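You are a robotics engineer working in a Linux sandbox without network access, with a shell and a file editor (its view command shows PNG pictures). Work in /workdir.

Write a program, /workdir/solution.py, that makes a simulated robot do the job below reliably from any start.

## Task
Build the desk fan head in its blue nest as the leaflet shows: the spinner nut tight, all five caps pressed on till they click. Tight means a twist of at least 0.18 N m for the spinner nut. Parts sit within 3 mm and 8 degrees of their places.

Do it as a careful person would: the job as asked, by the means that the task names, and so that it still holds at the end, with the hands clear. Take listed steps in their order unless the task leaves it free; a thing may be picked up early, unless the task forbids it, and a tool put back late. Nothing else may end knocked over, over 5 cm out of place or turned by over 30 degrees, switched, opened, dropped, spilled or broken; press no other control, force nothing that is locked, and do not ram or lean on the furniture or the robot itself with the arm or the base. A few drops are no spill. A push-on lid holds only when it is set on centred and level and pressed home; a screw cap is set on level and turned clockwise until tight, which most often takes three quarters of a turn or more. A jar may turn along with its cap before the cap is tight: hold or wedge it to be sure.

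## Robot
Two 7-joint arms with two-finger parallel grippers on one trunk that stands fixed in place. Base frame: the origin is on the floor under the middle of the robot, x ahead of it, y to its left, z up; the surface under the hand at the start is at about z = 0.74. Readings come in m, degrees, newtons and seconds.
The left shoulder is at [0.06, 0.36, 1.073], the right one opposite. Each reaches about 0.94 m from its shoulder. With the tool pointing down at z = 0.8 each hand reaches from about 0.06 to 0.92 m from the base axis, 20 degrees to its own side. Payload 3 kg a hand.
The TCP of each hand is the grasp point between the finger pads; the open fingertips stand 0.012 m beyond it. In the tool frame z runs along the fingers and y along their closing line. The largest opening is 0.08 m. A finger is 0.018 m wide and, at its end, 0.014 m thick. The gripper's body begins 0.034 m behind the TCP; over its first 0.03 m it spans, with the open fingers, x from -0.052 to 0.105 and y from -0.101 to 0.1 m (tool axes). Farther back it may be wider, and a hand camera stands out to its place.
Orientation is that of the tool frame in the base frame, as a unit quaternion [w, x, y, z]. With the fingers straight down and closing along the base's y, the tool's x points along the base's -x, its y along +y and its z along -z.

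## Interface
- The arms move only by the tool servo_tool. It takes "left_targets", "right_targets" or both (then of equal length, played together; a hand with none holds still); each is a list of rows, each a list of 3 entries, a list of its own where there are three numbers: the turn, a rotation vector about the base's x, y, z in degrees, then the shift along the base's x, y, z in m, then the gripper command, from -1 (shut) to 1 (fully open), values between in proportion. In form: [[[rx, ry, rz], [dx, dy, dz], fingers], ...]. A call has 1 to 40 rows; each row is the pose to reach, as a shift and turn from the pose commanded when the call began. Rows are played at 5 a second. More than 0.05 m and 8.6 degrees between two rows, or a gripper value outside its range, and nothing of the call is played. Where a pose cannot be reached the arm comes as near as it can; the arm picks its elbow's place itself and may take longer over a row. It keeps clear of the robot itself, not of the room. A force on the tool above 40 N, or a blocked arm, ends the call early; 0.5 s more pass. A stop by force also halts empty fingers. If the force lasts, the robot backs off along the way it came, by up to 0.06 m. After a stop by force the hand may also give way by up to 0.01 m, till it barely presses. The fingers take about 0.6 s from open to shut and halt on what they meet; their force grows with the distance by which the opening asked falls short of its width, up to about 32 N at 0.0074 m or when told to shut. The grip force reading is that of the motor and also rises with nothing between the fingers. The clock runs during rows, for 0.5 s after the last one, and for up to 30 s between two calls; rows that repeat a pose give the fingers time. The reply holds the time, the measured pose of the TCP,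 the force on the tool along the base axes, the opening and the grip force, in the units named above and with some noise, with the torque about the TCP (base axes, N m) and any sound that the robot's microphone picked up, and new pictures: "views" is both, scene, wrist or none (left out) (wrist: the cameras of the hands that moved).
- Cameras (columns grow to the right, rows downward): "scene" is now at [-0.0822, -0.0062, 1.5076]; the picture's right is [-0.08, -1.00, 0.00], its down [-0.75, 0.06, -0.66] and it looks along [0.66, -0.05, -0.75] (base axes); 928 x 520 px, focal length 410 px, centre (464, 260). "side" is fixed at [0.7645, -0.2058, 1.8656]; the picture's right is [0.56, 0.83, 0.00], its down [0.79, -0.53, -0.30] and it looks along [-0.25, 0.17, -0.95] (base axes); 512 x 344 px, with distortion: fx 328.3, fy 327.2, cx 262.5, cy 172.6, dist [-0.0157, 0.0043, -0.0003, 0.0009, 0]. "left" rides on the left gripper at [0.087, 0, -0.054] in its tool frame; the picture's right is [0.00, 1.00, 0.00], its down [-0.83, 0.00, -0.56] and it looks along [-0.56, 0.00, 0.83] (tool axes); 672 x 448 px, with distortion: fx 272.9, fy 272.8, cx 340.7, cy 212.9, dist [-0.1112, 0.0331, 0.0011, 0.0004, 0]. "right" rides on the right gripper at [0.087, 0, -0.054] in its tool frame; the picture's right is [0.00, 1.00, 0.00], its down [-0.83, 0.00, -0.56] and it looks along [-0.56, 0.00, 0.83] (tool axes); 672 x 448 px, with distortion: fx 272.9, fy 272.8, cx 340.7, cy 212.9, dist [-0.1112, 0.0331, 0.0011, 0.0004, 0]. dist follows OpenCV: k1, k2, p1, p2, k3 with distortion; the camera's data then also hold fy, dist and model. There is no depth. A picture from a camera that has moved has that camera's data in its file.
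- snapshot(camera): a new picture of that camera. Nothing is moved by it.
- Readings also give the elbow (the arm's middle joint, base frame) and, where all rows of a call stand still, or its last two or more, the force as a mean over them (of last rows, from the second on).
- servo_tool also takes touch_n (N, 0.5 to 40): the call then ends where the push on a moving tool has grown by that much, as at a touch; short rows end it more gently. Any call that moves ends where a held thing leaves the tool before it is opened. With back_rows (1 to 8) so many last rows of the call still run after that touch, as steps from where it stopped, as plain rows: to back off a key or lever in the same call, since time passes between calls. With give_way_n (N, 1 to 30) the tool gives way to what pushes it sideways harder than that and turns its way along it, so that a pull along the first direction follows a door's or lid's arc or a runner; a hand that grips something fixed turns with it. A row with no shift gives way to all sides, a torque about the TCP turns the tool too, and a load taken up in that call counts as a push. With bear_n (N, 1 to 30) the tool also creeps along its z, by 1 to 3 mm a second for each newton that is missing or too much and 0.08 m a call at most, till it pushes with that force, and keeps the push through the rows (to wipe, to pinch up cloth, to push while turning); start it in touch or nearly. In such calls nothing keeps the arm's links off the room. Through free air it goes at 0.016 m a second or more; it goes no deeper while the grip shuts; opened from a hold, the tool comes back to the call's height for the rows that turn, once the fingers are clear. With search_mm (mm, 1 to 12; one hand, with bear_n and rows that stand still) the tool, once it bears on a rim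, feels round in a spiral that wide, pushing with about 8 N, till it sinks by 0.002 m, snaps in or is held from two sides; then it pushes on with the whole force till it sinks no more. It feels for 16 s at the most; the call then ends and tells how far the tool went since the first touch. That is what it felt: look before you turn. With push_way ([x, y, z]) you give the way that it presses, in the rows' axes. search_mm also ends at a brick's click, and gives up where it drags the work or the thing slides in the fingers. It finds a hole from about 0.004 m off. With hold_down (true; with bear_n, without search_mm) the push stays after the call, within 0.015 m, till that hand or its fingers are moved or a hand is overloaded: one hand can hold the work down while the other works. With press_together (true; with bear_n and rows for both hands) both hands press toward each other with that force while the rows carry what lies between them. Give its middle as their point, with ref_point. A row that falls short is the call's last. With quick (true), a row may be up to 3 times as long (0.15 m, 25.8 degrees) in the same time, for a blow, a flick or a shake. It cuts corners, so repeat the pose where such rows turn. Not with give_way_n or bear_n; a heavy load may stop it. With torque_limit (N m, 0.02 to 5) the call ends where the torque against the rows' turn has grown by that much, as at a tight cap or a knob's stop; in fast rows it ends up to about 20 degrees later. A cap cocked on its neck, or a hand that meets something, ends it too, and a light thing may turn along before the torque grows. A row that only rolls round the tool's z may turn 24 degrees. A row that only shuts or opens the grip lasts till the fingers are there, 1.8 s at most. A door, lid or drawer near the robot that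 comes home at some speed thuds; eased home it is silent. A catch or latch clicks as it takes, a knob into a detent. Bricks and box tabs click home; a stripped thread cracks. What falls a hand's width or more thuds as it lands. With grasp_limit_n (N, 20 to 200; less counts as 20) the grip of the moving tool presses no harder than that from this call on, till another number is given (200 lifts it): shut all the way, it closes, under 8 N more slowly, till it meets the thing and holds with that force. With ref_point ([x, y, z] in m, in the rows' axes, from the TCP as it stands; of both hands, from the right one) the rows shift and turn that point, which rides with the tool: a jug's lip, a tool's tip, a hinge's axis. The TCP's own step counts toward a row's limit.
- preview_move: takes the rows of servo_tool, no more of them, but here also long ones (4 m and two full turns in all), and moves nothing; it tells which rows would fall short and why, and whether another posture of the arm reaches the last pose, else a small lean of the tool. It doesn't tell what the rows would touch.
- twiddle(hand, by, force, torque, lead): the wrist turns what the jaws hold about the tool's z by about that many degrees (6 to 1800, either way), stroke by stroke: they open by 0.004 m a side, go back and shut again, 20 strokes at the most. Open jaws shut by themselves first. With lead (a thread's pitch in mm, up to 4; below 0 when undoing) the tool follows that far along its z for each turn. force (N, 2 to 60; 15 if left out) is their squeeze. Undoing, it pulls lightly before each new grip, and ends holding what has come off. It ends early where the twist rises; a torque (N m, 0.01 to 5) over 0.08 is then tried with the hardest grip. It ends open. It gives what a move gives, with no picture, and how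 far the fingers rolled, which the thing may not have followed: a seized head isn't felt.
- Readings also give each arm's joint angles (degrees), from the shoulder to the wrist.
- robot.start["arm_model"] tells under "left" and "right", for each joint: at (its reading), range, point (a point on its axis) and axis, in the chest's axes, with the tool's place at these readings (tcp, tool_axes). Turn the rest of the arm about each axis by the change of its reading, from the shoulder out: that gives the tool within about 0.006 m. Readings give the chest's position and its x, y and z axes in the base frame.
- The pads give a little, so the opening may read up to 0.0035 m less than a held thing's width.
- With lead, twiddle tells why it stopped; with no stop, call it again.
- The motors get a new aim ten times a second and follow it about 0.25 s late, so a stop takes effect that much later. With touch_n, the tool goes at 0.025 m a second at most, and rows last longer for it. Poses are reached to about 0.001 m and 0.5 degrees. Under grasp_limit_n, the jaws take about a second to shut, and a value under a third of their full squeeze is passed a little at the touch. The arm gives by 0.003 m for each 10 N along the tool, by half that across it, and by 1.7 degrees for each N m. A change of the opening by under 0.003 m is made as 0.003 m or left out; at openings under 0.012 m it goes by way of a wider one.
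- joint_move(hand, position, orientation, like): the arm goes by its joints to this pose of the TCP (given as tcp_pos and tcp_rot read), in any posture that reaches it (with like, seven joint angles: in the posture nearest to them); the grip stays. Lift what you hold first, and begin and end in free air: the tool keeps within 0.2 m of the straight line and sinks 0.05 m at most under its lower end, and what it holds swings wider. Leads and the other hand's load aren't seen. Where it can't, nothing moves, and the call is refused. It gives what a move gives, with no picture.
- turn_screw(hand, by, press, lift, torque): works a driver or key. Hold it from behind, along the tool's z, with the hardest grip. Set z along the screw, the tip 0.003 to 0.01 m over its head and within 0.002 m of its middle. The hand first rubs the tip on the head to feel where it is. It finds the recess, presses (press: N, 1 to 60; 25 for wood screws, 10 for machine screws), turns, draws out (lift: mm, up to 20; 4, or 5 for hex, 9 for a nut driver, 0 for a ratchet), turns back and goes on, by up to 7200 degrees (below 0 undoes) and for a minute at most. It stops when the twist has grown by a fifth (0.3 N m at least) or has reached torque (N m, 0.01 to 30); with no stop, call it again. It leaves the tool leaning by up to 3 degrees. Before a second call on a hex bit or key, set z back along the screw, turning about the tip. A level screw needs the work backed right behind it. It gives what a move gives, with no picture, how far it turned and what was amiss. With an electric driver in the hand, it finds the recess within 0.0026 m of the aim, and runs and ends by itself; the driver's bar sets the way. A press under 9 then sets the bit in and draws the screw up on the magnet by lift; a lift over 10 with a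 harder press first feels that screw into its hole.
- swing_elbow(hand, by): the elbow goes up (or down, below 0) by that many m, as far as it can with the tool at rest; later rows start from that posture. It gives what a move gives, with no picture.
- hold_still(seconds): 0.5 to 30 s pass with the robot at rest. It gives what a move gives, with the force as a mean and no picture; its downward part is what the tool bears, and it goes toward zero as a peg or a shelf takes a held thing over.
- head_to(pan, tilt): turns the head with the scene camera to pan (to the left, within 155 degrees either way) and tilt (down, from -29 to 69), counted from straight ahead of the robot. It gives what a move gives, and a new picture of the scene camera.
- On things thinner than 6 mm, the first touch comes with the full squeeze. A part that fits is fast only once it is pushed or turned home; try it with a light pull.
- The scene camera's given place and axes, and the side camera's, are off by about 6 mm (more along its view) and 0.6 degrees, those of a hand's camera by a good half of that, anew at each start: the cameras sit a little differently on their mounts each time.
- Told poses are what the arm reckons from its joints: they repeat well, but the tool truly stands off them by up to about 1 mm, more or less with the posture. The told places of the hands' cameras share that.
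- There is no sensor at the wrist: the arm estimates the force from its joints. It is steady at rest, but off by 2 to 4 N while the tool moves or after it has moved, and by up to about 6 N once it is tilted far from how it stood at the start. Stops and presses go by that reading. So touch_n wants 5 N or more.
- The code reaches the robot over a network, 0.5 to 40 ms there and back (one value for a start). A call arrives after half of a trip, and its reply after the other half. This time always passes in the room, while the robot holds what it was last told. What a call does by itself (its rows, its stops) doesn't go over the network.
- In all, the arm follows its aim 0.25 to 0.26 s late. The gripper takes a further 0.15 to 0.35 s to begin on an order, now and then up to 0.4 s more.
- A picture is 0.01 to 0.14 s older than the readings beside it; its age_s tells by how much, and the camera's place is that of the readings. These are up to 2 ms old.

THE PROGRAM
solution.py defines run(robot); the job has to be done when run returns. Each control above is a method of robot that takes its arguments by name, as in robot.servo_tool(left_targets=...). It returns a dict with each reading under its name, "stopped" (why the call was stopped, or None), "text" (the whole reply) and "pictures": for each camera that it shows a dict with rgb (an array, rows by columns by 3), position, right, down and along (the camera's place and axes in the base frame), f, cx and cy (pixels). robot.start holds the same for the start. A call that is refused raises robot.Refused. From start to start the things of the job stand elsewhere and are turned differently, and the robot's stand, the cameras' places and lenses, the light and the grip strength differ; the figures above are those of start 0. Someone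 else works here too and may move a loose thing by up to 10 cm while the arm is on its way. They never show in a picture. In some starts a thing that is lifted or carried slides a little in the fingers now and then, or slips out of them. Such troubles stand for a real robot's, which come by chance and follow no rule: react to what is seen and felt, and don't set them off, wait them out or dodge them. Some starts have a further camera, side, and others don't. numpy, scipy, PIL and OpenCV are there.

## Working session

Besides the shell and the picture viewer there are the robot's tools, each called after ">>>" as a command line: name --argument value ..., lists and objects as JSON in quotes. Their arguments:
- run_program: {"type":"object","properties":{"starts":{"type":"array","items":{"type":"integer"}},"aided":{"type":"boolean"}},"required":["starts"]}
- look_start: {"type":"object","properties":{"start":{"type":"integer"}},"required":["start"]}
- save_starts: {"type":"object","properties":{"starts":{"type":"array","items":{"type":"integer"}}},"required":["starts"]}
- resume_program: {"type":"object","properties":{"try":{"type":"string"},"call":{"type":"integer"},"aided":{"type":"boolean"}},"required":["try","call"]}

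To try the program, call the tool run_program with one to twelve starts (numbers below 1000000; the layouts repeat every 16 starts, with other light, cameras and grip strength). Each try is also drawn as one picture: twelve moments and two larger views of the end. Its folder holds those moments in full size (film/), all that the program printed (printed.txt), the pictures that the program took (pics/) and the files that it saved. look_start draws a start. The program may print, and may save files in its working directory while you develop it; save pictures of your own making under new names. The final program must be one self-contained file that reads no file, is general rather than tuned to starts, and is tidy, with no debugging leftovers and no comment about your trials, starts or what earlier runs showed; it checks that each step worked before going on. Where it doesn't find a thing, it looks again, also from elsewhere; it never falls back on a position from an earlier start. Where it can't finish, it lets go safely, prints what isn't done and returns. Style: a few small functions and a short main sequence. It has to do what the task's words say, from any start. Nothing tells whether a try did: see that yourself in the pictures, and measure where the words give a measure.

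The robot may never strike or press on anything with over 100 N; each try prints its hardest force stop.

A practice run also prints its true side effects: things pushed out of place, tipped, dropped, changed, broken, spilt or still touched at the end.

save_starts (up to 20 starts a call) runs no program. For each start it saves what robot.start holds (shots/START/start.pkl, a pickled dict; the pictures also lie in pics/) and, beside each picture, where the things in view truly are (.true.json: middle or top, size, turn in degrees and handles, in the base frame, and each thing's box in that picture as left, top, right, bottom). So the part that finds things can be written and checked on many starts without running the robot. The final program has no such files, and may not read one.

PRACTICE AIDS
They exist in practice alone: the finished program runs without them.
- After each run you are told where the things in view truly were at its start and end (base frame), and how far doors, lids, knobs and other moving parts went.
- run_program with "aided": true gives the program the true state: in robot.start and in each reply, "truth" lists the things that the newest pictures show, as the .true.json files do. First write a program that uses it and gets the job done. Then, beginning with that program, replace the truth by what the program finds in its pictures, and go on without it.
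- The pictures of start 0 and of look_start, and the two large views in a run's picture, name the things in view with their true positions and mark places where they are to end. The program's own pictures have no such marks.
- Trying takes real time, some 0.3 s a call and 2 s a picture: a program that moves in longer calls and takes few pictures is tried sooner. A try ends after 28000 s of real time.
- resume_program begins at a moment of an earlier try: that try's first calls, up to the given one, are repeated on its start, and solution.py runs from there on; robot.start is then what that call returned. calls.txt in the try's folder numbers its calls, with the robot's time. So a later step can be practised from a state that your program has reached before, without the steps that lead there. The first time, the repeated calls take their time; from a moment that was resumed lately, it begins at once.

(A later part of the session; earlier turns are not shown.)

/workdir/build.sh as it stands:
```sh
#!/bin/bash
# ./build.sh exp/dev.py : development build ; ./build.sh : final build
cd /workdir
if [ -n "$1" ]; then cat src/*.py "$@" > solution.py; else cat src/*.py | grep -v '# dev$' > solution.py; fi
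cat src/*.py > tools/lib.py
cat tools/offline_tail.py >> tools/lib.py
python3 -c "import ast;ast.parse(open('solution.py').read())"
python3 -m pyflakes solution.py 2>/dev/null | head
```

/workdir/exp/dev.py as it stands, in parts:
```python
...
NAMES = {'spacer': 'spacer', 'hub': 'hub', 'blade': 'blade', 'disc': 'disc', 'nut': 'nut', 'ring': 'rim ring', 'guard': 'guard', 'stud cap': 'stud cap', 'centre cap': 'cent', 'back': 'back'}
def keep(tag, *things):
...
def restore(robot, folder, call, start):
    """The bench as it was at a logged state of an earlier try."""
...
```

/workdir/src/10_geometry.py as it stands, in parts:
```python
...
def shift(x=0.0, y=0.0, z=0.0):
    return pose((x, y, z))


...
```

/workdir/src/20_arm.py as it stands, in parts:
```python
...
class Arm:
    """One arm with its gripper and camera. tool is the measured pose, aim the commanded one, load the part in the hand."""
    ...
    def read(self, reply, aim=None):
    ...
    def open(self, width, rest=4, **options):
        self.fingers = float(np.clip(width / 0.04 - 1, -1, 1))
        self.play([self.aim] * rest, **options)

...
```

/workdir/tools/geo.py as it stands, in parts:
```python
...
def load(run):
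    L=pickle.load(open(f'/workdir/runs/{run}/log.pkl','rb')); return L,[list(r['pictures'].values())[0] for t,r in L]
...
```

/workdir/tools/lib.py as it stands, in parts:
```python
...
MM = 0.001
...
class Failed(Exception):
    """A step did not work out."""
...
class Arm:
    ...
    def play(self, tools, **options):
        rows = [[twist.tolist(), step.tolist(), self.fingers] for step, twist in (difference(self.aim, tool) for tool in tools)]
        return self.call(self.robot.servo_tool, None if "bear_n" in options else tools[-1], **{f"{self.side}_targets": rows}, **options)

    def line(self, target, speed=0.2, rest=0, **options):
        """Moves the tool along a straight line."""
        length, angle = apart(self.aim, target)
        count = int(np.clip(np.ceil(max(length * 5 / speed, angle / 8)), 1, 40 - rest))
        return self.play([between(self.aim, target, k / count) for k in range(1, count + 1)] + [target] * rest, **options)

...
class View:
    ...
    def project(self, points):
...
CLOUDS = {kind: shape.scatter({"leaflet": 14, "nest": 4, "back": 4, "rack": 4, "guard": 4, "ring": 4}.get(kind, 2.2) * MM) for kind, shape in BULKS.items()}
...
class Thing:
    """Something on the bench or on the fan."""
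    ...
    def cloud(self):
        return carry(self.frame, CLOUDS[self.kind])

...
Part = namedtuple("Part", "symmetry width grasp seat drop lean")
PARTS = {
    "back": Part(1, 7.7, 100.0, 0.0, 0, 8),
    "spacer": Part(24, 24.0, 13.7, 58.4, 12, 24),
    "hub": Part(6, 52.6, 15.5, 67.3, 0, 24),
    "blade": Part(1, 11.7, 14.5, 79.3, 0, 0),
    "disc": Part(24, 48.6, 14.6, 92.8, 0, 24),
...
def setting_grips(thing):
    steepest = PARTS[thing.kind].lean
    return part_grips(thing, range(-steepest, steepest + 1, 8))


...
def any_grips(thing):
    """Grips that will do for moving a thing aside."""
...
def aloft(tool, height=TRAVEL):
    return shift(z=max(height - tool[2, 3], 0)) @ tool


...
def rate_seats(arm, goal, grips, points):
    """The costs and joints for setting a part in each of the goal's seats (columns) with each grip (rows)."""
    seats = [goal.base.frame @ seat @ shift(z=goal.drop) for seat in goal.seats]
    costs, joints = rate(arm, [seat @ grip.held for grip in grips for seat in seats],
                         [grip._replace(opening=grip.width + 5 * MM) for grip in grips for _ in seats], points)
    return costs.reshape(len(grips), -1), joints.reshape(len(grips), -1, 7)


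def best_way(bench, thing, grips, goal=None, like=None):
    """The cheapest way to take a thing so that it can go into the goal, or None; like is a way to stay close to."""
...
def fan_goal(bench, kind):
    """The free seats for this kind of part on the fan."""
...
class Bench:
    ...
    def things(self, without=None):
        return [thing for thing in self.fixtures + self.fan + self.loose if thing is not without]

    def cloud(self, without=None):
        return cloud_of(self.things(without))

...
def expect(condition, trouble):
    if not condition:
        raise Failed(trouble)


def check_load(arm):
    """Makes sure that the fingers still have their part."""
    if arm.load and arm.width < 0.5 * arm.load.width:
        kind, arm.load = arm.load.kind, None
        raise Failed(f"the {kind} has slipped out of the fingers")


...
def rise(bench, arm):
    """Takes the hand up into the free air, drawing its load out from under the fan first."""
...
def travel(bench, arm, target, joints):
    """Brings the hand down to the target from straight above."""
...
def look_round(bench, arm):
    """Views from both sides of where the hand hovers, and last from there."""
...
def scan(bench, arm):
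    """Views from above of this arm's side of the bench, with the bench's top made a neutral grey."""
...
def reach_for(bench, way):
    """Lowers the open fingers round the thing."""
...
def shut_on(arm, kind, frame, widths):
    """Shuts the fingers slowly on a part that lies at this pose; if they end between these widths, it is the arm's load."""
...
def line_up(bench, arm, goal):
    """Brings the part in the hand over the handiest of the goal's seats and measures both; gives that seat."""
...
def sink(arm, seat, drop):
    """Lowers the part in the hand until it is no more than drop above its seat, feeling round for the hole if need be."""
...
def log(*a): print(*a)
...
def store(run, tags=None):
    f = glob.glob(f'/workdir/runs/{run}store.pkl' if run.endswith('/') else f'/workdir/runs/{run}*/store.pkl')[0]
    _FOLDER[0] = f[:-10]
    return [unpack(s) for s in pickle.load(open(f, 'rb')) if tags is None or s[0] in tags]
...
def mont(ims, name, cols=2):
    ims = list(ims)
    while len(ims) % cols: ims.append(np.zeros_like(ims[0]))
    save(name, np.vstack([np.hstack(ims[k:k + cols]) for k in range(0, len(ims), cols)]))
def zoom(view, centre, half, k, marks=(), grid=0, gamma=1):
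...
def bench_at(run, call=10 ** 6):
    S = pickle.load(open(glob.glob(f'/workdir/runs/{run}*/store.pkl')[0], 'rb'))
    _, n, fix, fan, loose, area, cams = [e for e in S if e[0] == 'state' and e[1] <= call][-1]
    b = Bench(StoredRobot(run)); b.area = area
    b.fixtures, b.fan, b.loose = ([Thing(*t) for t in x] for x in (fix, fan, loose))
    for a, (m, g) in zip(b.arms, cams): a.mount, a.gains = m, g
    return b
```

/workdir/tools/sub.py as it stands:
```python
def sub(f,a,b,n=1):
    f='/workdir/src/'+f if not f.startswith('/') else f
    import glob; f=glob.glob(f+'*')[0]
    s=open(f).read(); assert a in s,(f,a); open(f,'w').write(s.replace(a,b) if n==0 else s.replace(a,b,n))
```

```bash
cd /workdir; cat > tools/s4.py <<'E'
import re,glob,sys,numpy as np
# all touch stops by context
for f in sorted(glob.glob('runs/03[15]_*/log.txt')):
    L=open(f).read().split('\n'); kind=''
    for i,l in enumerate(L):
        if l.startswith('TAKE'): kind=l[5:13]; goal=l.split()[-3]
        if l.startswith('  sink'):
            s=float(l.split()[1]); j=i-1; st=[]
            while 'touch_n' in L[j]:
                m=re.search(r'p(\[.*?\]) F(\[.*?\])',L[j]); st.append((eval(m[1])[2],eval(m[2])[2],'stopped' in L[j])); j-=1
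            m=re.search(r'F(\[.*?\])',L[j]); f0=eval(m[1])[2]
            if s>3.5:
                nxt=[x for x in L[i+1:i+12] if x.startswith('  searched')]
                print(f.split('/')[1],L[i-1].split()[0],kind,goal,'short',s,'F0',f0,[(a,b) for a,b,c in st[::-1]],nxt[:1], re.search(r'first touch: (.*)',L[i+1])[1][:120] if 'first touch' in L[i+1] else L[i+1][-100:])
E
python3 tools/s4.py
```

```text
031_start17 #373 blade le rack short 6.5 F0 0.1 [(783.7, 1.2), (783.7, 1.9)] ['  searched -1.1 [-2.3, -0.5]'] [-0.0028, 0.0005, -0.0077] | stopped in row 2 (left hand): it sank and bears again, or is held from two sides; the comma
031_start17 #455 blade le rack short 6.3 F0 -0.8 [(783.5, 1.0), (783.5, 0.8)] ['  searched -1.4 [-2.0, -0.0]'] [-0.0032, 0.0003, -0.0078] | stopped in row 2 (left hand): it sank and bears again, or is held from two sides; the comma
031_start17 #573 blade ri rack short 6.5 F0 0.3 [(783.0, -0.3), (782.8, -0.6)] ['  searched -1.0 [-1.5, -0.1]'] [-0.0021, -0.0007, -0.0078] | stopped in row 2 (right hand): it sank and bears again, or is held from two sides; the com
031_start17 #937 blade le rack short 6.4 F0 0.2 [(782.6, 1.4), (782.5, 0.3)] ['  searched -0.1 [-1.8, 0.2]'] [-0.0023, 0.0004, -0.0065] | stopped in row 2 (left hand): it sank and bears again, or is held from two sides; the comma
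031_start18 #219 blade ri rack short 6.3 F0 3.1 [(784.9, 3.5), (784.9, 3.6)] ['  searched -1.6 [-1.8, 0.2]'] [-0.0023, -0.0005, -0.0095] | stopped in row 2 (right hand): it sank and bears again, or is held from two sides; the com
031_start18 #402 blade le rack short 7.0 F0 0.6 [(785.8, 2.2), (785.8, 3.7)] ['  searched -1.2 [-2.1, 0.5]'] [-0.0028, 0.0006, -0.0105] | stopped in row 2 (left hand): it sank and bears again, or is held from two sides; the comma
031_start18 #517 blade le rack short 6.5 F0 1.4 [(785.1, 1.1), (785.2, 1.4)] ['  searched -1.8 [-1.2, -0.2]'] [-0.0017, 0.0002, -0.0095] | stopped in row 2 (left hand): it sank and bears again, or is held from two sides; the comma
031_start18 #843 blade ri rack short 6.6 F0 3.8 [(785.9, 3.1), (785.8, 2.9)] ['  searched -1.5 [-1.8, 0.1]'] [-0.0021, -0.0007, -0.0108] | stopped in row 2 (right hand): it sank and bears again, or is held from two sides; the com
031_start20 #183 blade le rack short 4.0 F0 -1.2 [(782.2, 0.3), (782.3, 0.9)] ['  searched -2.0 [1.9, 0.5]'] [0.0019, 0.0005, -0.0067] | stopped in row 2 (left hand): it sank and bears again, or is held from two sides; the comman
031_start20 #265 blade le rack short 6.8 F0 -0.1 [(784.6, 0.2), (784.6, -0.6)] ['  searched -1.2 [-1.9, 0.2]'] [-0.0026, 0.0008, -0.0091] | stopped in row 2 (left hand): it sank and bears again, or is held from two sides; the comma
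031_start20 #460 blade le rack short 4.6 F0 -0.1 [(783.8, -1.0), (783.9, -0.9)] ['  searched -2.7 [-0.6, -0.2]'] [-0.0001, 0.0005, -0.0003]
031_start21 #311 blade le rack short 7.6 F0 -0.1 [(785.0, 1.4), (785.0, 1.9)] ['  searched -1.2 [-2.7, 0.4]'] [-0.003, 0.0008, -0.0097] | stopped in row 2 (left hand): it sank and bears again, or is held from two sides; the comman
031_start21 #473 blade ri rack short 5.5 F0 0.1 [(784.3, 1.1), (784.2, 1.5)] ['  searched -1.5 [-0.6, -0.3]'] [-0.0002, -0.0003, -0.0091] | stopped in row 2 (right hand): it sank and bears again, or is held from two sides; the com
031_start22 #222 blade le rack short 7.4 F0 -0.5 [(784.9, 0.7), (784.9, -0.9)] ['  searched -1.9 [-2.7, 0.9]'] [-0.003, 0.0009, -0.0094] | stopped in row 2 (left hand): it sank and bears again, or is held from two sides; the comman
031_start22 #557 blade le rack short 7.2 F0 -1.1 [(785.7, 0.7), (785.7, -1.0)] ['  searched -1.3 [-1.6, 0.3]'] [-0.0023, 0.0006, -0.0104] | stopped in row 2 (left hand): it sank and bears again, or is held from two sides; the comma
031_start23 #227 blade le rack short 6.0 F0 2.2 [(785.1, 0.7), (785.1, 1.0)] ['  searched -1.6 [-1.2, 0.2]'] [-0.0015, 0.0003, -0.01] | stopped in row 2 (left hand): it sank and bears again, or is held from two sides; the command
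031_start23 #519 blade ri rack short 6.2 F0 -0.9 [(784.3, 1.6), (784.3, 1.9)] ['  searched -1.7 [-1.7, 0.4]'] [-0.0021, 0.0, -0.0088] | stopped in row 2 (right hand): it sank and bears again, or is held from two sides; the command
031_start23 #787 blade ri rack short 8.7 F0 0.6 [(785.7, -0.4), (785.7, -0.1)] ['  searched 3.7 [-2.2, 0.9]'] [-0.0021, 0.0004, -0.0052] | stopped in row 2 (right hand): it sank and bears again, or is held from two sides; the comm
031_start23 #804 blade ri rack short 9.2 F0 0.3 [(786.2, 0.7), (786.0, 1.0)] ['  searched -1.2 [-4.5, 0.5]'] [-0.0047, -0.0003, -0.0107] | stopped in row 2 (right hand): it sank and bears again, or is held from two sides; the com
031_start24 #186 blade le rack short 7.1 F0 1.0 [(784.9, 0.2), (784.9, 0.6)] ['  searched -1.5 [-1.7, -0.2]'] [-0.0021, 0.0001, -0.0095] | stopped in row 2 (left hand): it sank and bears again, or is held from two sides; the comma
031_start24 #268 blade le rack short 6.9 F0 1.0 [(785.3, 1.0), (785.3, 1.2)] ['  searched -1.7 [-1.4, 0.3]'] [-0.0014, 0.0006, -0.0094] | stopped in row 2 (left hand): it sank and bears again, or is held from two sides; the comma
031_start24 #348 blade le rack short 6.5 F0 1.0 [(786.1, 2.9), (786.1, 1.3)] ['  searched -1.8 [-0.7, 0.2]'] [-0.0012, 0.0007, -0.0108] | stopped in row 2 (left hand): it sank and bears again, or is held from two sides; the comma
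031_start24 #428 blade le rack short 7.0 F0 0.7 [(787.3, 1.0), (787.3, 0.3)] ['  searched -1.8 [-1.2, 0.4]'] [-0.0016, 0.0006, -0.0109] | stopped in row 2 (left hand): it sank and bears again, or is held from two sides; the comma
031_start24 #639 blade ri hub short 9.5 F0 -0.4 [(846.2, -0.3), (846.1, -0.5)] ['  searched -2.0 [-2.5, -0.8]'] [-0.0017, -0.0001, -0.0018]
031_start24 #678 disc rig back short 16.2 F0 -2.2 [(863.6, -0.5), (863.6, -0.3)] ['  searched 0.1 [0.3, 0.4]'] [-0.0001, -0.0001, -0.0161] | stopped in row 2 (right hand): it sank and bears again, or is held from two sides; the com
035_start25 #529 blade le rack short 4.5 F0 0.8 [(784.0, 1.3), (783.9, -1.0)] ['  searched -4.3 [0.1, 0.6]'] [-0.0001, 0.0002, -0.0002]
035_start25 #648 blade le rack short 6.5 F0 -0.1 [(785.8, 0.1), (785.7, 1.1)] ['  searched -1.7 [-1.1, 0.1]'] [-0.0003, 0.0004, -0.0094] | stopped in row 2 (left hand): it sank and bears again, or is held from two sides; the comma
035_start26 #401 blade ri hub short 9.6 F0 -1.4 [(853.2, 0.6), (853.1, 1.6)] ['  searched -1.2 [-3.7, 4.4]'] [-0.0042, 0.004, -0.0253] | stopped in row 2 (right hand): it sank and bears again, or is held from two sides; the comma
035_start26 #694 blade le rack short 5.9 F0 1.1 [(785.8, 1.5), (785.7, 1.2)] ['  searched -1.2 [-0.9, -0.1]'] [-0.0015, 0.0001, -0.0108] | stopped in row 2 (left hand): it sank and bears again, or is held from two sides; the comma
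035_start27 #228 blade le rack short 4.4 F0 0.7 [(783.9, -1.0), (783.7, 0.0)] ['  searched -1.6 [-0.7, 0.6]'] [-0.0001, -0.0001, -0.0081] | stopped in row 2 (left hand): it sank and bears again, or is held from two sides; the comm
035_start27 #607 blade le rack short 5.4 F0 1.5 [(783.6, 2.6), (783.5, 2.7)] ['  searched -1.2 [-1.2, 0.5]'] [-0.0005, 0.0006, -0.0079] | stopped in row 2 (left hand): it sank and bears again, or is held from two sides; the comma
035_start29 #344 blade ri rack short 4.8 F0 -0.6 [(780.6, 2.2), (780.6, 2.1)] ['  searched -0.0 [2.1, 0.6]'] [0.0015, -0.0006, -0.0047] | stopped in row 2 (right hand): it sank and bears again, or is held from two sides; the comm
035_start29 #463 blade le rack short 4.3 F0 -0.7 [(784.4, -1.8), (784.1, -3.1)] ['  searched -3.9 [-0.3, -0.0]'] [0.0001, -0.0004, -0.0002]
035_start29 #882 centre c guard short 4.7 F0 -1.4 [(896.1, 1.7), (896.0, 1.6)] ['  searched 0.3 [0.4, 0.4]'] [0.0, 0.0002, -0.0041] | heard: snap | stopped in row 2 (right hand): it sank and bears again, or is held from two sides
035_start30 #954 stud cap guard short 4.1 F0 -0.8 [(872.2, 0.9), (871.6, 1.0)] ['  searched -5.3 [2.0, -3.1]'] [0.0017, -0.0023, -0.0052]
035_start30 #1071 stud cap guard short 13.2 F0 0.3 [(881.9, 2.1), (882.2, 2.4)] ['  searched 6.4 [2.7, 3.7]'] [0.0013, 0.0036, -0.0049]
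035_start30 #1092 stud cap guard short 7.7 F0 -1.5 [(881.4, 0.3), (878.6, 3.0), (877.9, 3.7), (877.2, 3.2), (877.5, 3.0)] ['  searched 0.7 [-1.6, 3.4]'] [-0.0027, 0.0024, -0.0052] | stopped in row 2 (right hand): it sank and bears again, or is held from two sides; the comm
035_start31 #155 blade le rack short 4.8 F0 -1.5 [(784.3, -0.4), (784.4, -1.1)] ['  searched -1.6 [-0.6, 0.2]'] [-0.0002, 0.0003, 0.0002] | stopped in row 2 (left hand): it sank and bears again, or is held from two sides; the comman
035_start31 #240 blade ri rack short 6.0 F0 -0.3 [(784.1, 1.3), (784.1, 1.6)] ['  searched -1.7 [-1.3, 0.1]'] [-0.0018, -0.0007, -0.0088] | stopped in row 2 (right hand): it sank and bears again, or is held from two sides; the com
035_start31 #674 blade le rack short 6.6 F0 -1.9 [(785.5, -0.5), (785.4, -0.7)] ['  searched -1.4 [-2.6, 0.2]'] [-0.0032, 0.0007, -0.0098] | stopped in row 2 (left hand): it sank and bears again, or is held from two sides; the comma
035_start31 #1232 stud cap guard short 3.6 F0 2.1 [(872.8, 3.8), (872.8, 2.9)] ['  searched -3.3 [5.6, -3.4]'] [0.0032, -0.0049, -0.0063]
035_start36 #334 blade le rack short 4.6 F0 -0.6 [(784.2, -1.1), (784.1, -1.5)] ['  searched -1.3 [-0.7, 0.6]'] [-0.0002, -0.0001, -0.0087] | stopped in row 2 (left hand): it sank and bears again, or is held from two sides; the comm
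035_start36 #534 blade le rack short 5.1 F0 -0.9 [(784.0, -1.9), (783.9, -1.0)] ['  searched -1.4 [-1.2, 0.5]'] [-0.0005, 0.0005, -0.0087] | stopped in row 2 (left hand): it sank and bears again, or is held from two sides; the comma
035_start36 #751 blade le rack short 4.6 F0 0.9 [(780.8, 0.2), (780.6, -0.4)] ['  searched -0.3 [-0.9, 0.3]'] [-0.0005, 0.0004, -0.0049] | stopped in row 2 (left hand): the force on the tool passed its limit at 40 N (the readings 
035_start36 #1137 stud cap guard short 4.4 F0 -1.8 [(872.0, -3.3), (871.6, -1.8)] ['  searched -1.2 [-1.7, -1.7]'] [-0.0014, -0.0004, -0.0049] | stopped in row 2 (left hand): it sank and bears again, or is held from two sides; the comm
035_start44 #382 blade le rack short 6.9 F0 -0.6 [(784.9, 0.5), (784.9, -0.4)] ['  searched -1.8 [-4.5, 0.7]'] [-0.0046, 0.0009, -0.0098] | stopped in row 2 (left hand): it sank and bears again, or is held from two sides; the comma
035_start44 #585 blade le rack short 4.9 F0 0.1 [(785.0, 0.2), (784.9, -0.3)] ['  searched -1.6 [-0.6, 0.4]'] [-0.0003, 0.0005, -0.0093] | stopped in row 2 (left hand): it sank and bears again, or is held from two sides; the comma
035_start44 #1141 stud cap guard short 4.0 F0 0.0 [(873.3, 0.4), (872.9, 0.4)] ['  searched -4.1 [2.9, -6.5]'] [0.0024, -0.0054, -0.0078]
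```

```bash
cd /workdir; cat > tools/s5.py <<'E'
import re,glob,sys,numpy as np,collections
D=collections.defaultdict(list)
for f in sorted(glob.glob(f'runs/{sys.argv[1]}_*/log.txt')):
    L=open(f).read().split('\n')
    for i,l in enumerate(L):
        if l.startswith('TAKE'): take=l
        m=re.match(r'  load ([a-z ]+) (\[.*?\]) (\[.*?\]) ([\d.]+) w ([\d.]+) tcp (\[.*?\]) (\[.*?\])',l)
        if m and not L[i-1].startswith('  shut'):
            D[m[1]+('*' if 'lambda' in take else '')].append((float(m[4]),eval(m[7])[1]))
for k,v in D.items():
    a=np.sort([x[0] for x in v]); print(k,len(a),a[:8],np.median(a), np.sort([abs(x[1]) for x in v])[-12:] if 'blade' in k else '')
E
python3 tools/s5.py 035; grep -h -B6 'cannot be set in' runs/035_*/log.txt | grep '^  load' | cut -c1-120; grep -h FAILED runs/035_start{25,29,30,36,37,44}/log.txt | sort | uniq -c
```

```text
spacer 20 [0.63 0.64 0.64 0.65 0.65 0.67 0.68 0.68] 0.71 
hub 19 [0.77 0.78 0.78 0.79 0.8  0.81 0.84 0.84] 0.87 
blade 114 [0.39 0.4  0.43 0.49 0.49 0.5  0.5  0.5 ] 0.66 [ 1.6  1.7  1.9  2.   2.1  2.3  2.3  2.4  2.6  3.9 10.9 22.2]
blade* 86 [0.38 0.41 0.42 0.45 0.45 0.45 0.46 0.47] 0.57 [10.2 11.  11.6 12.  12.  13.1 13.5 14.2 15.5 16.  17.6 21.9]
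disc 16 [0.61 0.64 0.64 0.64 0.64 0.65 0.65 0.77] 0.78 
nut 17 [0.37 0.6  0.67 0.67 0.69 0.73 0.73 0.73] 0.73 
ring 16 [0.74 0.78 0.79 0.79 0.79 0.83 0.83 0.83] 0.835 
guard 16 [0.58 0.63 0.64 0.68 0.69 0.69 0.7  0.72] 0.72 
stud cap 68 [0.29 0.33 0.38 0.47 0.5  0.53 0.55 0.61] 0.78 
centre cap 10 [0.66 0.76 0.77 0.78 0.79 0.81 0.81 0.82] 0.8 
back 9 [0.69 0.69 0.7  0.71 0.71 0.71 0.73 0.73] 0.71 
  load blade [-0.6,0.0,6.2] [-0.3,8.6,-0.2] 0.66 w 12.0 tcp [4.2,0.2,8.3] [-179.5,15.1,179.9]
  load blade [-0.4,-0.0,0.1] [-0.2,0.4,-0.0] 0.64 w 12.0 tcp [4.6,0.2,8.3] [-179.3,15.5,179.9]
  load blade [6.6,0.6,4.3] [-0.4,6.4,0.3] 0.64 w 12.0 tcp [-2.1,0.0,7.5] [-179.3,14.4,-179.7]
  load blade [-0.2,0.0,-0.0] [-0.1,-0.1,0.0] 0.62 w 12.0 tcp [-1.9,0.0,7.5] [-179.2,14.2,-179.7]
  load blade [4.9,-0.5,4.0] [0.1,2.4,0.7] 0.72 w 11.9 tcp [-0.2,0.2,7.5] [179.9,11.7,179.4]
  load blade [-0.2,-0.0,0.2] [0.1,0.2,-0.1] 0.69 w 11.9 tcp [-0.1,0.2,7.2] [179.8,12.0,179.3]
  load blade [2.9,1.1,6.8] [0.9,9.2,-0.2] 0.48 w 12.1 tcp [1.9,-0.0,7.2] [-179.8,13.2,-179.9]
  load blade [-0.4,0.0,0.1] [0.3,-0.1,-0.0] 0.59 w 12.1 tcp [2.3,-0.0,7.1] [179.9,13.1,-180.0]
  load blade [5.0,-0.4,5.3] [-0.6,8.5,-0.4] 0.41 w 12.0 tcp [-1.2,0.0,7.4] [-179.7,14.9,-179.6]
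  load blade [0.1,0.0,0.1] [0.2,1.1,-0.1] 0.5 w 12.0 tcp [-1.5,-0.0,7.3] [-179.9,16.0,-179.7]
  load blade [7.0,0.1,6.4] [0.4,8.0,-1.1] 0.57 w 12.0 tcp [-2.9,0.1,7.3] [-180.0,13.8,179.6]
  load blade [0.2,0.0,0.0] [-0.0,-0.3,0.0] 0.58 w 12.0 tcp [-3.0,0.1,7.3] [-179.9,13.5,179.6]
     27 FAILED no stud cap can be taken
      4 FAILED the blade cannot be set in as it is held
      1 FAILED the blade cannot be taken as it lies
      1 FAILED the disc is not where it was
      4 FAILED the fingers did not get hold of the blade
      1 FAILED the guard is not where it was
      1 FAILED the hub is not where it was
      1 FAILED the right hand did not get where it was to go
```

```bash
cd /workdir; cat > tools/s6.py <<'E'
import re,glob
for f in sorted(glob.glob('runs/0[23]*/log.txt')):
    L=open(f).read().split('\n')
    for i,l in enumerate(L):
        if l.startswith('TAKE blade') and 'any_grips' in l:
            out=[]
            for x in L[i+1:i+70]:
                if x.startswith('---'): break
                if x.startswith('  shut'): out.append(x[7:])
                if x.startswith('FAILED'): out.append(x[7:40]); break
                if x.startswith('  lies'): out.append('up '+' '.join(x.split()[-2:]))
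            if out and re.match(r'\d',out[0]): print(float(out[0].split()[0]), f.split('/')[1], l.split()[3], *out[1:])
E
python3 tools/s6.py | sort -n | awk '$1>14 || $1<10' | cut -c1-100;  python3 tools/s6.py | awk '$1<=14 && $1>=10' | wc -l
```

```text
0.0 029_start0 1.3
0.0 029_start0 1.5
0.0 035_start44 2.6 the fingers did not get hold of t
0.0 035_start44 3.1 the fingers did not get hold of t
0.1 029_start3 0.0
0.1 029_start3 0.0
0.1 029_start3 0.5 no blade gets onto the fan
0.3 029_start3 0.1
0.3 029_start3 0.7
0.4 029_start3 0.4
0.5 029_start3 0.0
14.4 035_start44 3.0 up 0.87 1.0
16.6 031_start20 0.3 up 0.48 1.0
16.6 031_start24 3.5 up 0.92 1.0
18.6 035_start26 5.0 up 0.98 1.0
24.8 035_start27 2.5 up 0.85 1.0
25.0 035_start36 3.9 up 0.97 1.0
25.1 035_start25 0.5 up 0.93 1.0
25.1 035_start30 0.4 up 0.85 1.0
25.2 031_start18 0.0 up 0.88 1.0
25.3 031_start23 0.7 up 0.91 1.0
41.0 031_start22 3.7 up 0.96 1.0
44.3 035_start30 2.8 up 0.98 1.0
44.7 031_start23 1.1 up 1.0 1.0
49.2 035_start26 5.4 the blade has slipped out of the 
55.5 035_start26 4.1 the blade has slipped out of the 
55.5 035_start26 5.1 the blade has slipped out of the 
56.8 035_start36 7.9 up 0.85 1.0
57.1 031_start17 1.0 up 0.86 1.0
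57.2 031_start17 1.5 up 1.0 1.0
57.5 031_start20 1.7 up 0.98 1.0
57.6 035_start31 3.6 up 1.0 1.0
57.6 035_start31 4.2 up 0.98 1.0
57.6 035_start36 3.8 up 0.98 1.0
58.5 031_start22 3.4 up 1.0 1.0
59.1 031_start23 1.2 up 0.88 1.0
59.4 035_start25 3.7 up 0.98 1.0
59.8 031_start23 11.0 the blade has slipped out of the 
60.3 031_start22 1.8 up 0.86 1.0
61.1 031_start20 1.5 up 0.98 1.0
61.3 031_start20 1.5 up 0.88 1.0
61.5 035_start36 3.8 up 0.88 1.0
22
```

```bash
cd /workdir; cat tools/sub.py; cp -r src /workdir/tmp/src_035; cd tools; python3 - <<'E'
from sub import sub
sub('80', '''    """Feels its way down to the target, on past stops that were no touch; tells how far above the target it ends."""
    for _ in range(6):
        height = arm.tool[2, 3]
        if arm.line(target, speed, rest=1, touch_n=touch) or height - arm.tool[2, 3] < 0.7 * MM or arm.tool[2, 3] < target[2, 3] + 0.3 * MM:
            break
    return arm.tool[2, 3] - target[2, 3]
''', '''    """Feels its way down to the target, on past stops that were no touch; tells how far above the target it ends."""
    for _ in range(20):
        if arm.line(target, speed, rest=1, touch_n=touch) or held_up(arm, target):
            break
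    return arm.tool[2, 3] - target[2, 3]
''')
sub('80', '''def lower(arm''', '''def held_up(arm, target):
    """Whether the hand, in a few small steps down toward the target, gets no further."""
    for _ in range(3):
        if arm.aim[2, 3] < target[2, 3] + 0.5 * MM:
            return True
        arm.line(aloft(target, arm.aim[2, 3] - 1.5 * MM), 0.008)
        if arm.tool[2, 3] > arm.aim[2, 3] + 1.2 * MM:
            arm.line(arm.tool)
            return True
    return False


def lower(arm''')
sub('85', "changes = itertools.product((0, -10, 10), (0, -4, 4), (0, 3, 6, 9, -3))", "changes = itertools.product((0, -10, 10, -20, 20, -30, 30), (0, -4, 4), (0, 3, 6, 9, -3))")
sub('85', '''        arm.play([arm.aim] * 2, bear_n=8, search_mm=3.5, push_way=[0, 0, -1])
''', '''        arm.play([arm.aim] * 2, bear_n=8, search_mm=3.5, push_way=[0, 0, -1])
        expect(arm.tool[2, 3] > tool[2, 3] - drop - 6 * MM, f"the {arm.load.kind} has gone past its seat")
''')
sub('85', '''    check_load(arm)
    return short < 3.5 * MM
''', '''    check_load(arm)
    expect(short < 3.5 * MM, f"the {arm.load.kind} does not go in")
''')
sub('85', '''    for _ in range(3):
        seat = line_up(bench, arm, goal)
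        if sink(arm, seat, goal.drop):
            break
    else:
        raise Failed(f"the {kind} does not go in")
''', '''    seat = line_up(bench, arm, goal)
    sink(arm, seat, goal.drop)
''')
sub('74', '"stud cap": Part(24, 14.0, 17.0, 108.2, 2, 24)', '"stud cap": Part(24, 14.0, 14.5, 108.2, 2, 24)')
E
cd ..; ./build.sh exp/dev.py; cd tools; python3 - <<'E'
from lib import *
import lib
for run,call in (('035_start25',848),('035_start30',1040)):
    b=bench_at(run,call)
    for g in (17,15.5,14.5,13.7):
        PARTS['stud cap']=PARTS['stud cap']._replace(grasp=g)
        t=[t for t in b.loose if t.kind=='stud cap'][0]
        G=setting_grips(t)
        goal=fan_goal(b,'stud cap')
        c=rate_seats(b.arms[1],goal,G,b.cloud(without=t))[0].reshape(len(G),-1,24)
        print(run,g,c[6].min(1).round(2),np.isfinite(c[6]).sum(1), c[2].min(1).round(2))
E
```

```text
def sub(f,a,b,n=1):
    f='/workdir/src/'+f if not f.startswith('/') else f
    import glob; f=glob.glob(f+'*')[0]
    s=open(f).read(); assert a in s,(f,a); open(f,'w').write(s.replace(a,b) if n==0 else s.replace(a,b,n))
035_start25 17 [0.31 0.3  0.29 0.26] [5 6 5 6] [0.15 0.11 0.13 0.1 ]
035_start25 15.5 [0.44 0.32 0.35 0.37] [5 6 5 6] [0.37 0.13 0.13 0.12]
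035_start25 14.5 [0.64 0.56 0.65 0.57] [5 6 5 6] [0.54 0.13 0.13 0.13]
035_start25 13.7 [0.93 0.96 0.95 0.98] [5 6 5 6] [0.64 0.28 0.29 0.23]
035_start30 17 [0.79  inf] [6 0] [0.28 0.39]
035_start30 15.5 [0.87  inf] [6 0] [0.29 0.63]
035_start30 14.5 [1.05  inf] [6 0] [0.35 0.83]
035_start30 13.7 [1.45  inf] [6 0] [0.35 0.95]
```

```bash
cd /workdir; cat > exp/g1.py <<'E'
def truths(robot, b):
    seen = {}
    old = Arm.look
    def look(self):
        v = old(self); t = robot.truth
        for x in (t['things'] if isinstance(t, dict) else t): seen[x['name'], tuple(np.round(np.array(x['centre']) / 0.003))] = x
        return v
    Arm.look = look
    views = [view for arm in b.arms for view in scan(b, arm)]
    Arm.look = old
    return views, list(seen.values())
def drops(robot, b, kinds, rounds):
    for rnd in range(rounds + 1):
        views, T = truths(robot, b)
        b.loose = [t for t in b.loose if t.kind not in kinds]
        todo = [(k, x) for k in kinds for x in T if NAMES[k] in x['name']]
        keep('odd survey', views, todo, [(t.kind, t.frame) for t in b.things()], b.area)
        for k, x in todo:
            log('ROUND', rnd, k, x)
            c = np.array(x['centre']); h = CLOUDS[k][:, 2].max()
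            thing = Thing(k, shift(c[0], c[1], c[2] - h / 2))
            try:
                grips = [g._replace(opening=min(g.opening + 8 * MM, 0.08)) for g in any_grips(thing)]
                way = best_way(b, thing, grips)
                if not way: log('  no way'); continue
                arm, tool = way.arm, way.frame @ way.grip.tool
                arm.open(way.grip.opening, 1)
                travel(b, arm, shift(z=45 * MM) @ tool, way.joints)
                if rnd: keep('odd', k, look_round(b, arm), x, [(t.kind, t.frame) for t in b.things()])
                if rnd == rounds: continue
                reach_for(b, way); shut_on(arm, k, thing.frame, (0.003, 0.08)); rise(b, arm)
                arm.load = None; arm.open(arm.width + 4 * MM, 8)
            except Failed as e:
                log('FAILED', e)
                for a in b.arms: a.load = None
E
cat > exp/g1a.py <<'E'
def experiment(robot):
    b = restore(robot, '035_start25', 848, 25)
    drops(robot, b, ['stud cap', 'centre cap'], 4)
E
./build.sh exp/dev.py exp/g1.py exp/g1a.py; sed -n '846,850p' runs/035_start25/calls.txt | cut -c1-150
```

```text
846 1557.9 s servo_tool
847 1559.0 s servo_tool
848 1559.0 s snapshot
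849 1570.0 s servo_tool
850 1570.9 s servo_tool
```

>>> resume_program --try "035_start25" --call 848 --aided true

```text
start 25: the program ran to its end; ended at 2243 s after 368 calls; force stops 0; side effects: fh cap2 on the floor; picture: runs/036_start25/film.png
truly, at the start (base frame, m): spacer ring middle [0.583, -0.256, 0.744], turned 87.0 degrees; impeller hub middle [0.548, -0.319, 0.746], turned -20.0 degrees; fan blade middle [0.537, 0.507, 0.748], turned -112.0 degrees; fan blade middle [0.521, 0.315, 0.769], turned 0.0 degrees; fan blade middle [0.462, 0.223, 0.749], turned -94.0 degrees; fan blade middle [0.799, 0.092, 0.748], turned -128.0 degrees; fan blade middle [0.573, 0.161, 0.751], turned -133.0 degrees; fan blade middle [0.497, -0.026, 0.748], turned -3.0 degrees; clamp disc middle [0.735, -0.487, 0.744], turned 7.0 degrees; rim ring middle [0.729, 0.32, 0.755], turned -111.0 degrees; wire front guard middle [0.716, -0.296, 0.759], turned -78.0 degrees; spinner nut middle [0.679, 0.126, 0.748], turned -130.0 degrees; stud cap middle [0.515, -0.088, 0.747], turned 74.0 degrees; stud cap middle [0.568, -0.188, 0.747], turned -15.0 degrees; stud cap middle [0.58, -0.141, 0.747], turned 73.0 degrees; stud cap middle [0.474, -0.415, 0.747], turned -73.0 degrees
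truly, at the end (base frame, m): impeller hub middle [0.655, -0.02, 0.813], turned -92.0 degrees; fan blade middle [0.618, 0.002, 0.826], turned 149.0 degrees; fan blade middle [0.691, -0.044, 0.826], turned -33.0 degrees; fan blade middle [0.693, -0.001, 0.826], turned 26.0 degrees; fan blade middle [0.653, -0.064, 0.826], turned -92.0 degrees; fan blade middle [0.616, -0.041, 0.826], turned -152.0 degrees; fan blade middle [0.657, 0.023, 0.826], turned 86.0 degrees; clamp disc middle [0.655, -0.021, 0.837], turned -15.0 degrees; rim ring middle [0.655, -0.02, 0.829], turned -90.0 degrees; wire front guard middle [0.655, -0.02, 0.863], turned 0.0 degrees; spinner nut middle [0.655, -0.02, 0.85], turned -10.0 degrees; stud cap middle [0.514, -0.089, 0.747], turned 74.0 degrees; stud cap middle [0.568, -0.19, 0.747], turned -15.0 degrees; stud cap middle [-0.283, -0.373, 0.007], turned 76.0 degrees; stud cap middle [0.448, -0.413, 0.747], turned -100.0 degrees; centre cap middle [0.527, -0.453, 0.745], turned 11.0 degrees
```

```bash
cd /workdir; grep 'ROUND\|FAILED\|no way\|Trace' runs/036_start25/log.txt | sed -E "s/'name'[^,]*, //; s/'size': \[[^]]*\], //; s/, 'foot.*//" | cut -c1-120; grep -c thud runs/036_start25/log.txt
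```

```text
ROUND 0 stud cap {'centre': [0.515, -0.088, 0.747], 'yaw': 74.0, 'tilt': 0
ROUND 0 stud cap {'centre': [0.568, -0.188, 0.747], 'yaw': -15.0, 'tilt': 0
ROUND 0 stud cap {'centre': [0.58, -0.141, 0.747], 'yaw': 73.0, 'tilt': 0
ROUND 0 stud cap {'centre': [0.474, -0.415, 0.747], 'yaw': -73.0, 'tilt': 0
ROUND 1 stud cap {'centre': [0.515, -0.088, 0.747], 'yaw': 74.0, 'tilt': 0
ROUND 1 stud cap {'centre': [0.568, -0.188, 0.747], 'yaw': -15.0, 'tilt': 0
ROUND 1 stud cap {'centre': [-0.283, -0.373, 0.007], 'yaw': 76.0, 'tilt': 90
  no way
ROUND 1 stud cap {'centre': [0.472, -0.414, 0.747], 'yaw': -73.0, 'tilt': 0
ROUND 2 stud cap {'centre': [0.515, -0.089, 0.747], 'yaw': 74.0, 'tilt': 0
ROUND 2 stud cap {'centre': [0.568, -0.188, 0.747], 'yaw': -15.0, 'tilt': 0
ROUND 2 stud cap {'centre': [-0.283, -0.373, 0.007], 'yaw': 76.0, 'tilt': 90
  no way
ROUND 2 stud cap {'centre': [0.472, -0.415, 0.747], 'yaw': -73.0, 'tilt': 0
ROUND 3 stud cap {'centre': [0.514, -0.089, 0.747], 'yaw': 74.0, 'tilt': 0
ROUND 3 stud cap {'centre': [0.568, -0.189, 0.747], 'yaw': -15.0, 'tilt': 0
ROUND 3 stud cap {'centre': [-0.283, -0.373, 0.007], 'yaw': 76.0, 'tilt': 90
  no way
ROUND 3 stud cap {'centre': [0.472, -0.415, 0.747], 'yaw': -73.0, 'tilt': 0
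ROUND 4 stud cap {'centre': [0.514, -0.089, 0.747], 'yaw': 74.0, 'tilt': 0
ROUND 4 stud cap {'centre': [0.568, -0.19, 0.747], 'yaw': -15.0, 'tilt': 0
ROUND 4 stud cap {'centre': [-0.283, -0.373, 0.007], 'yaw': 76.0, 'tilt': 90
  no way
ROUND 4 stud cap {'centre': [0.448, -0.413, 0.747], 'yaw': -100.0, 'tilt': 180
13
```

```bash
cd /workdir/tools; python3 - <<'E'
from lib import *
S=store('036_start25',['odd'])
ims=[]
for e in (S[-1],S[-2]):
    _,k,views,x,things=e
    print(x)
    for v in views: ims.append(zoom(v,v.project(np.array(x['centre'])),24,8))
mont(ims,'a.png',3)
E
```

```text
{'name': 'stud cap', 'centre': [0.448, -0.413, 0.747], 'size': [0.014, 0.014, 0.014], 'yaw': -100.0, 'tilt': 180, 'foot_top_z': [0.74, 0.754]}
{'name': 'stud cap', 'centre': [0.568, -0.19, 0.747], 'size': [0.014, 0.014, 0.014], 'yaw': -15.0, 'tilt': 0, 'foot_top_z': [0.74, 0.754]}
```

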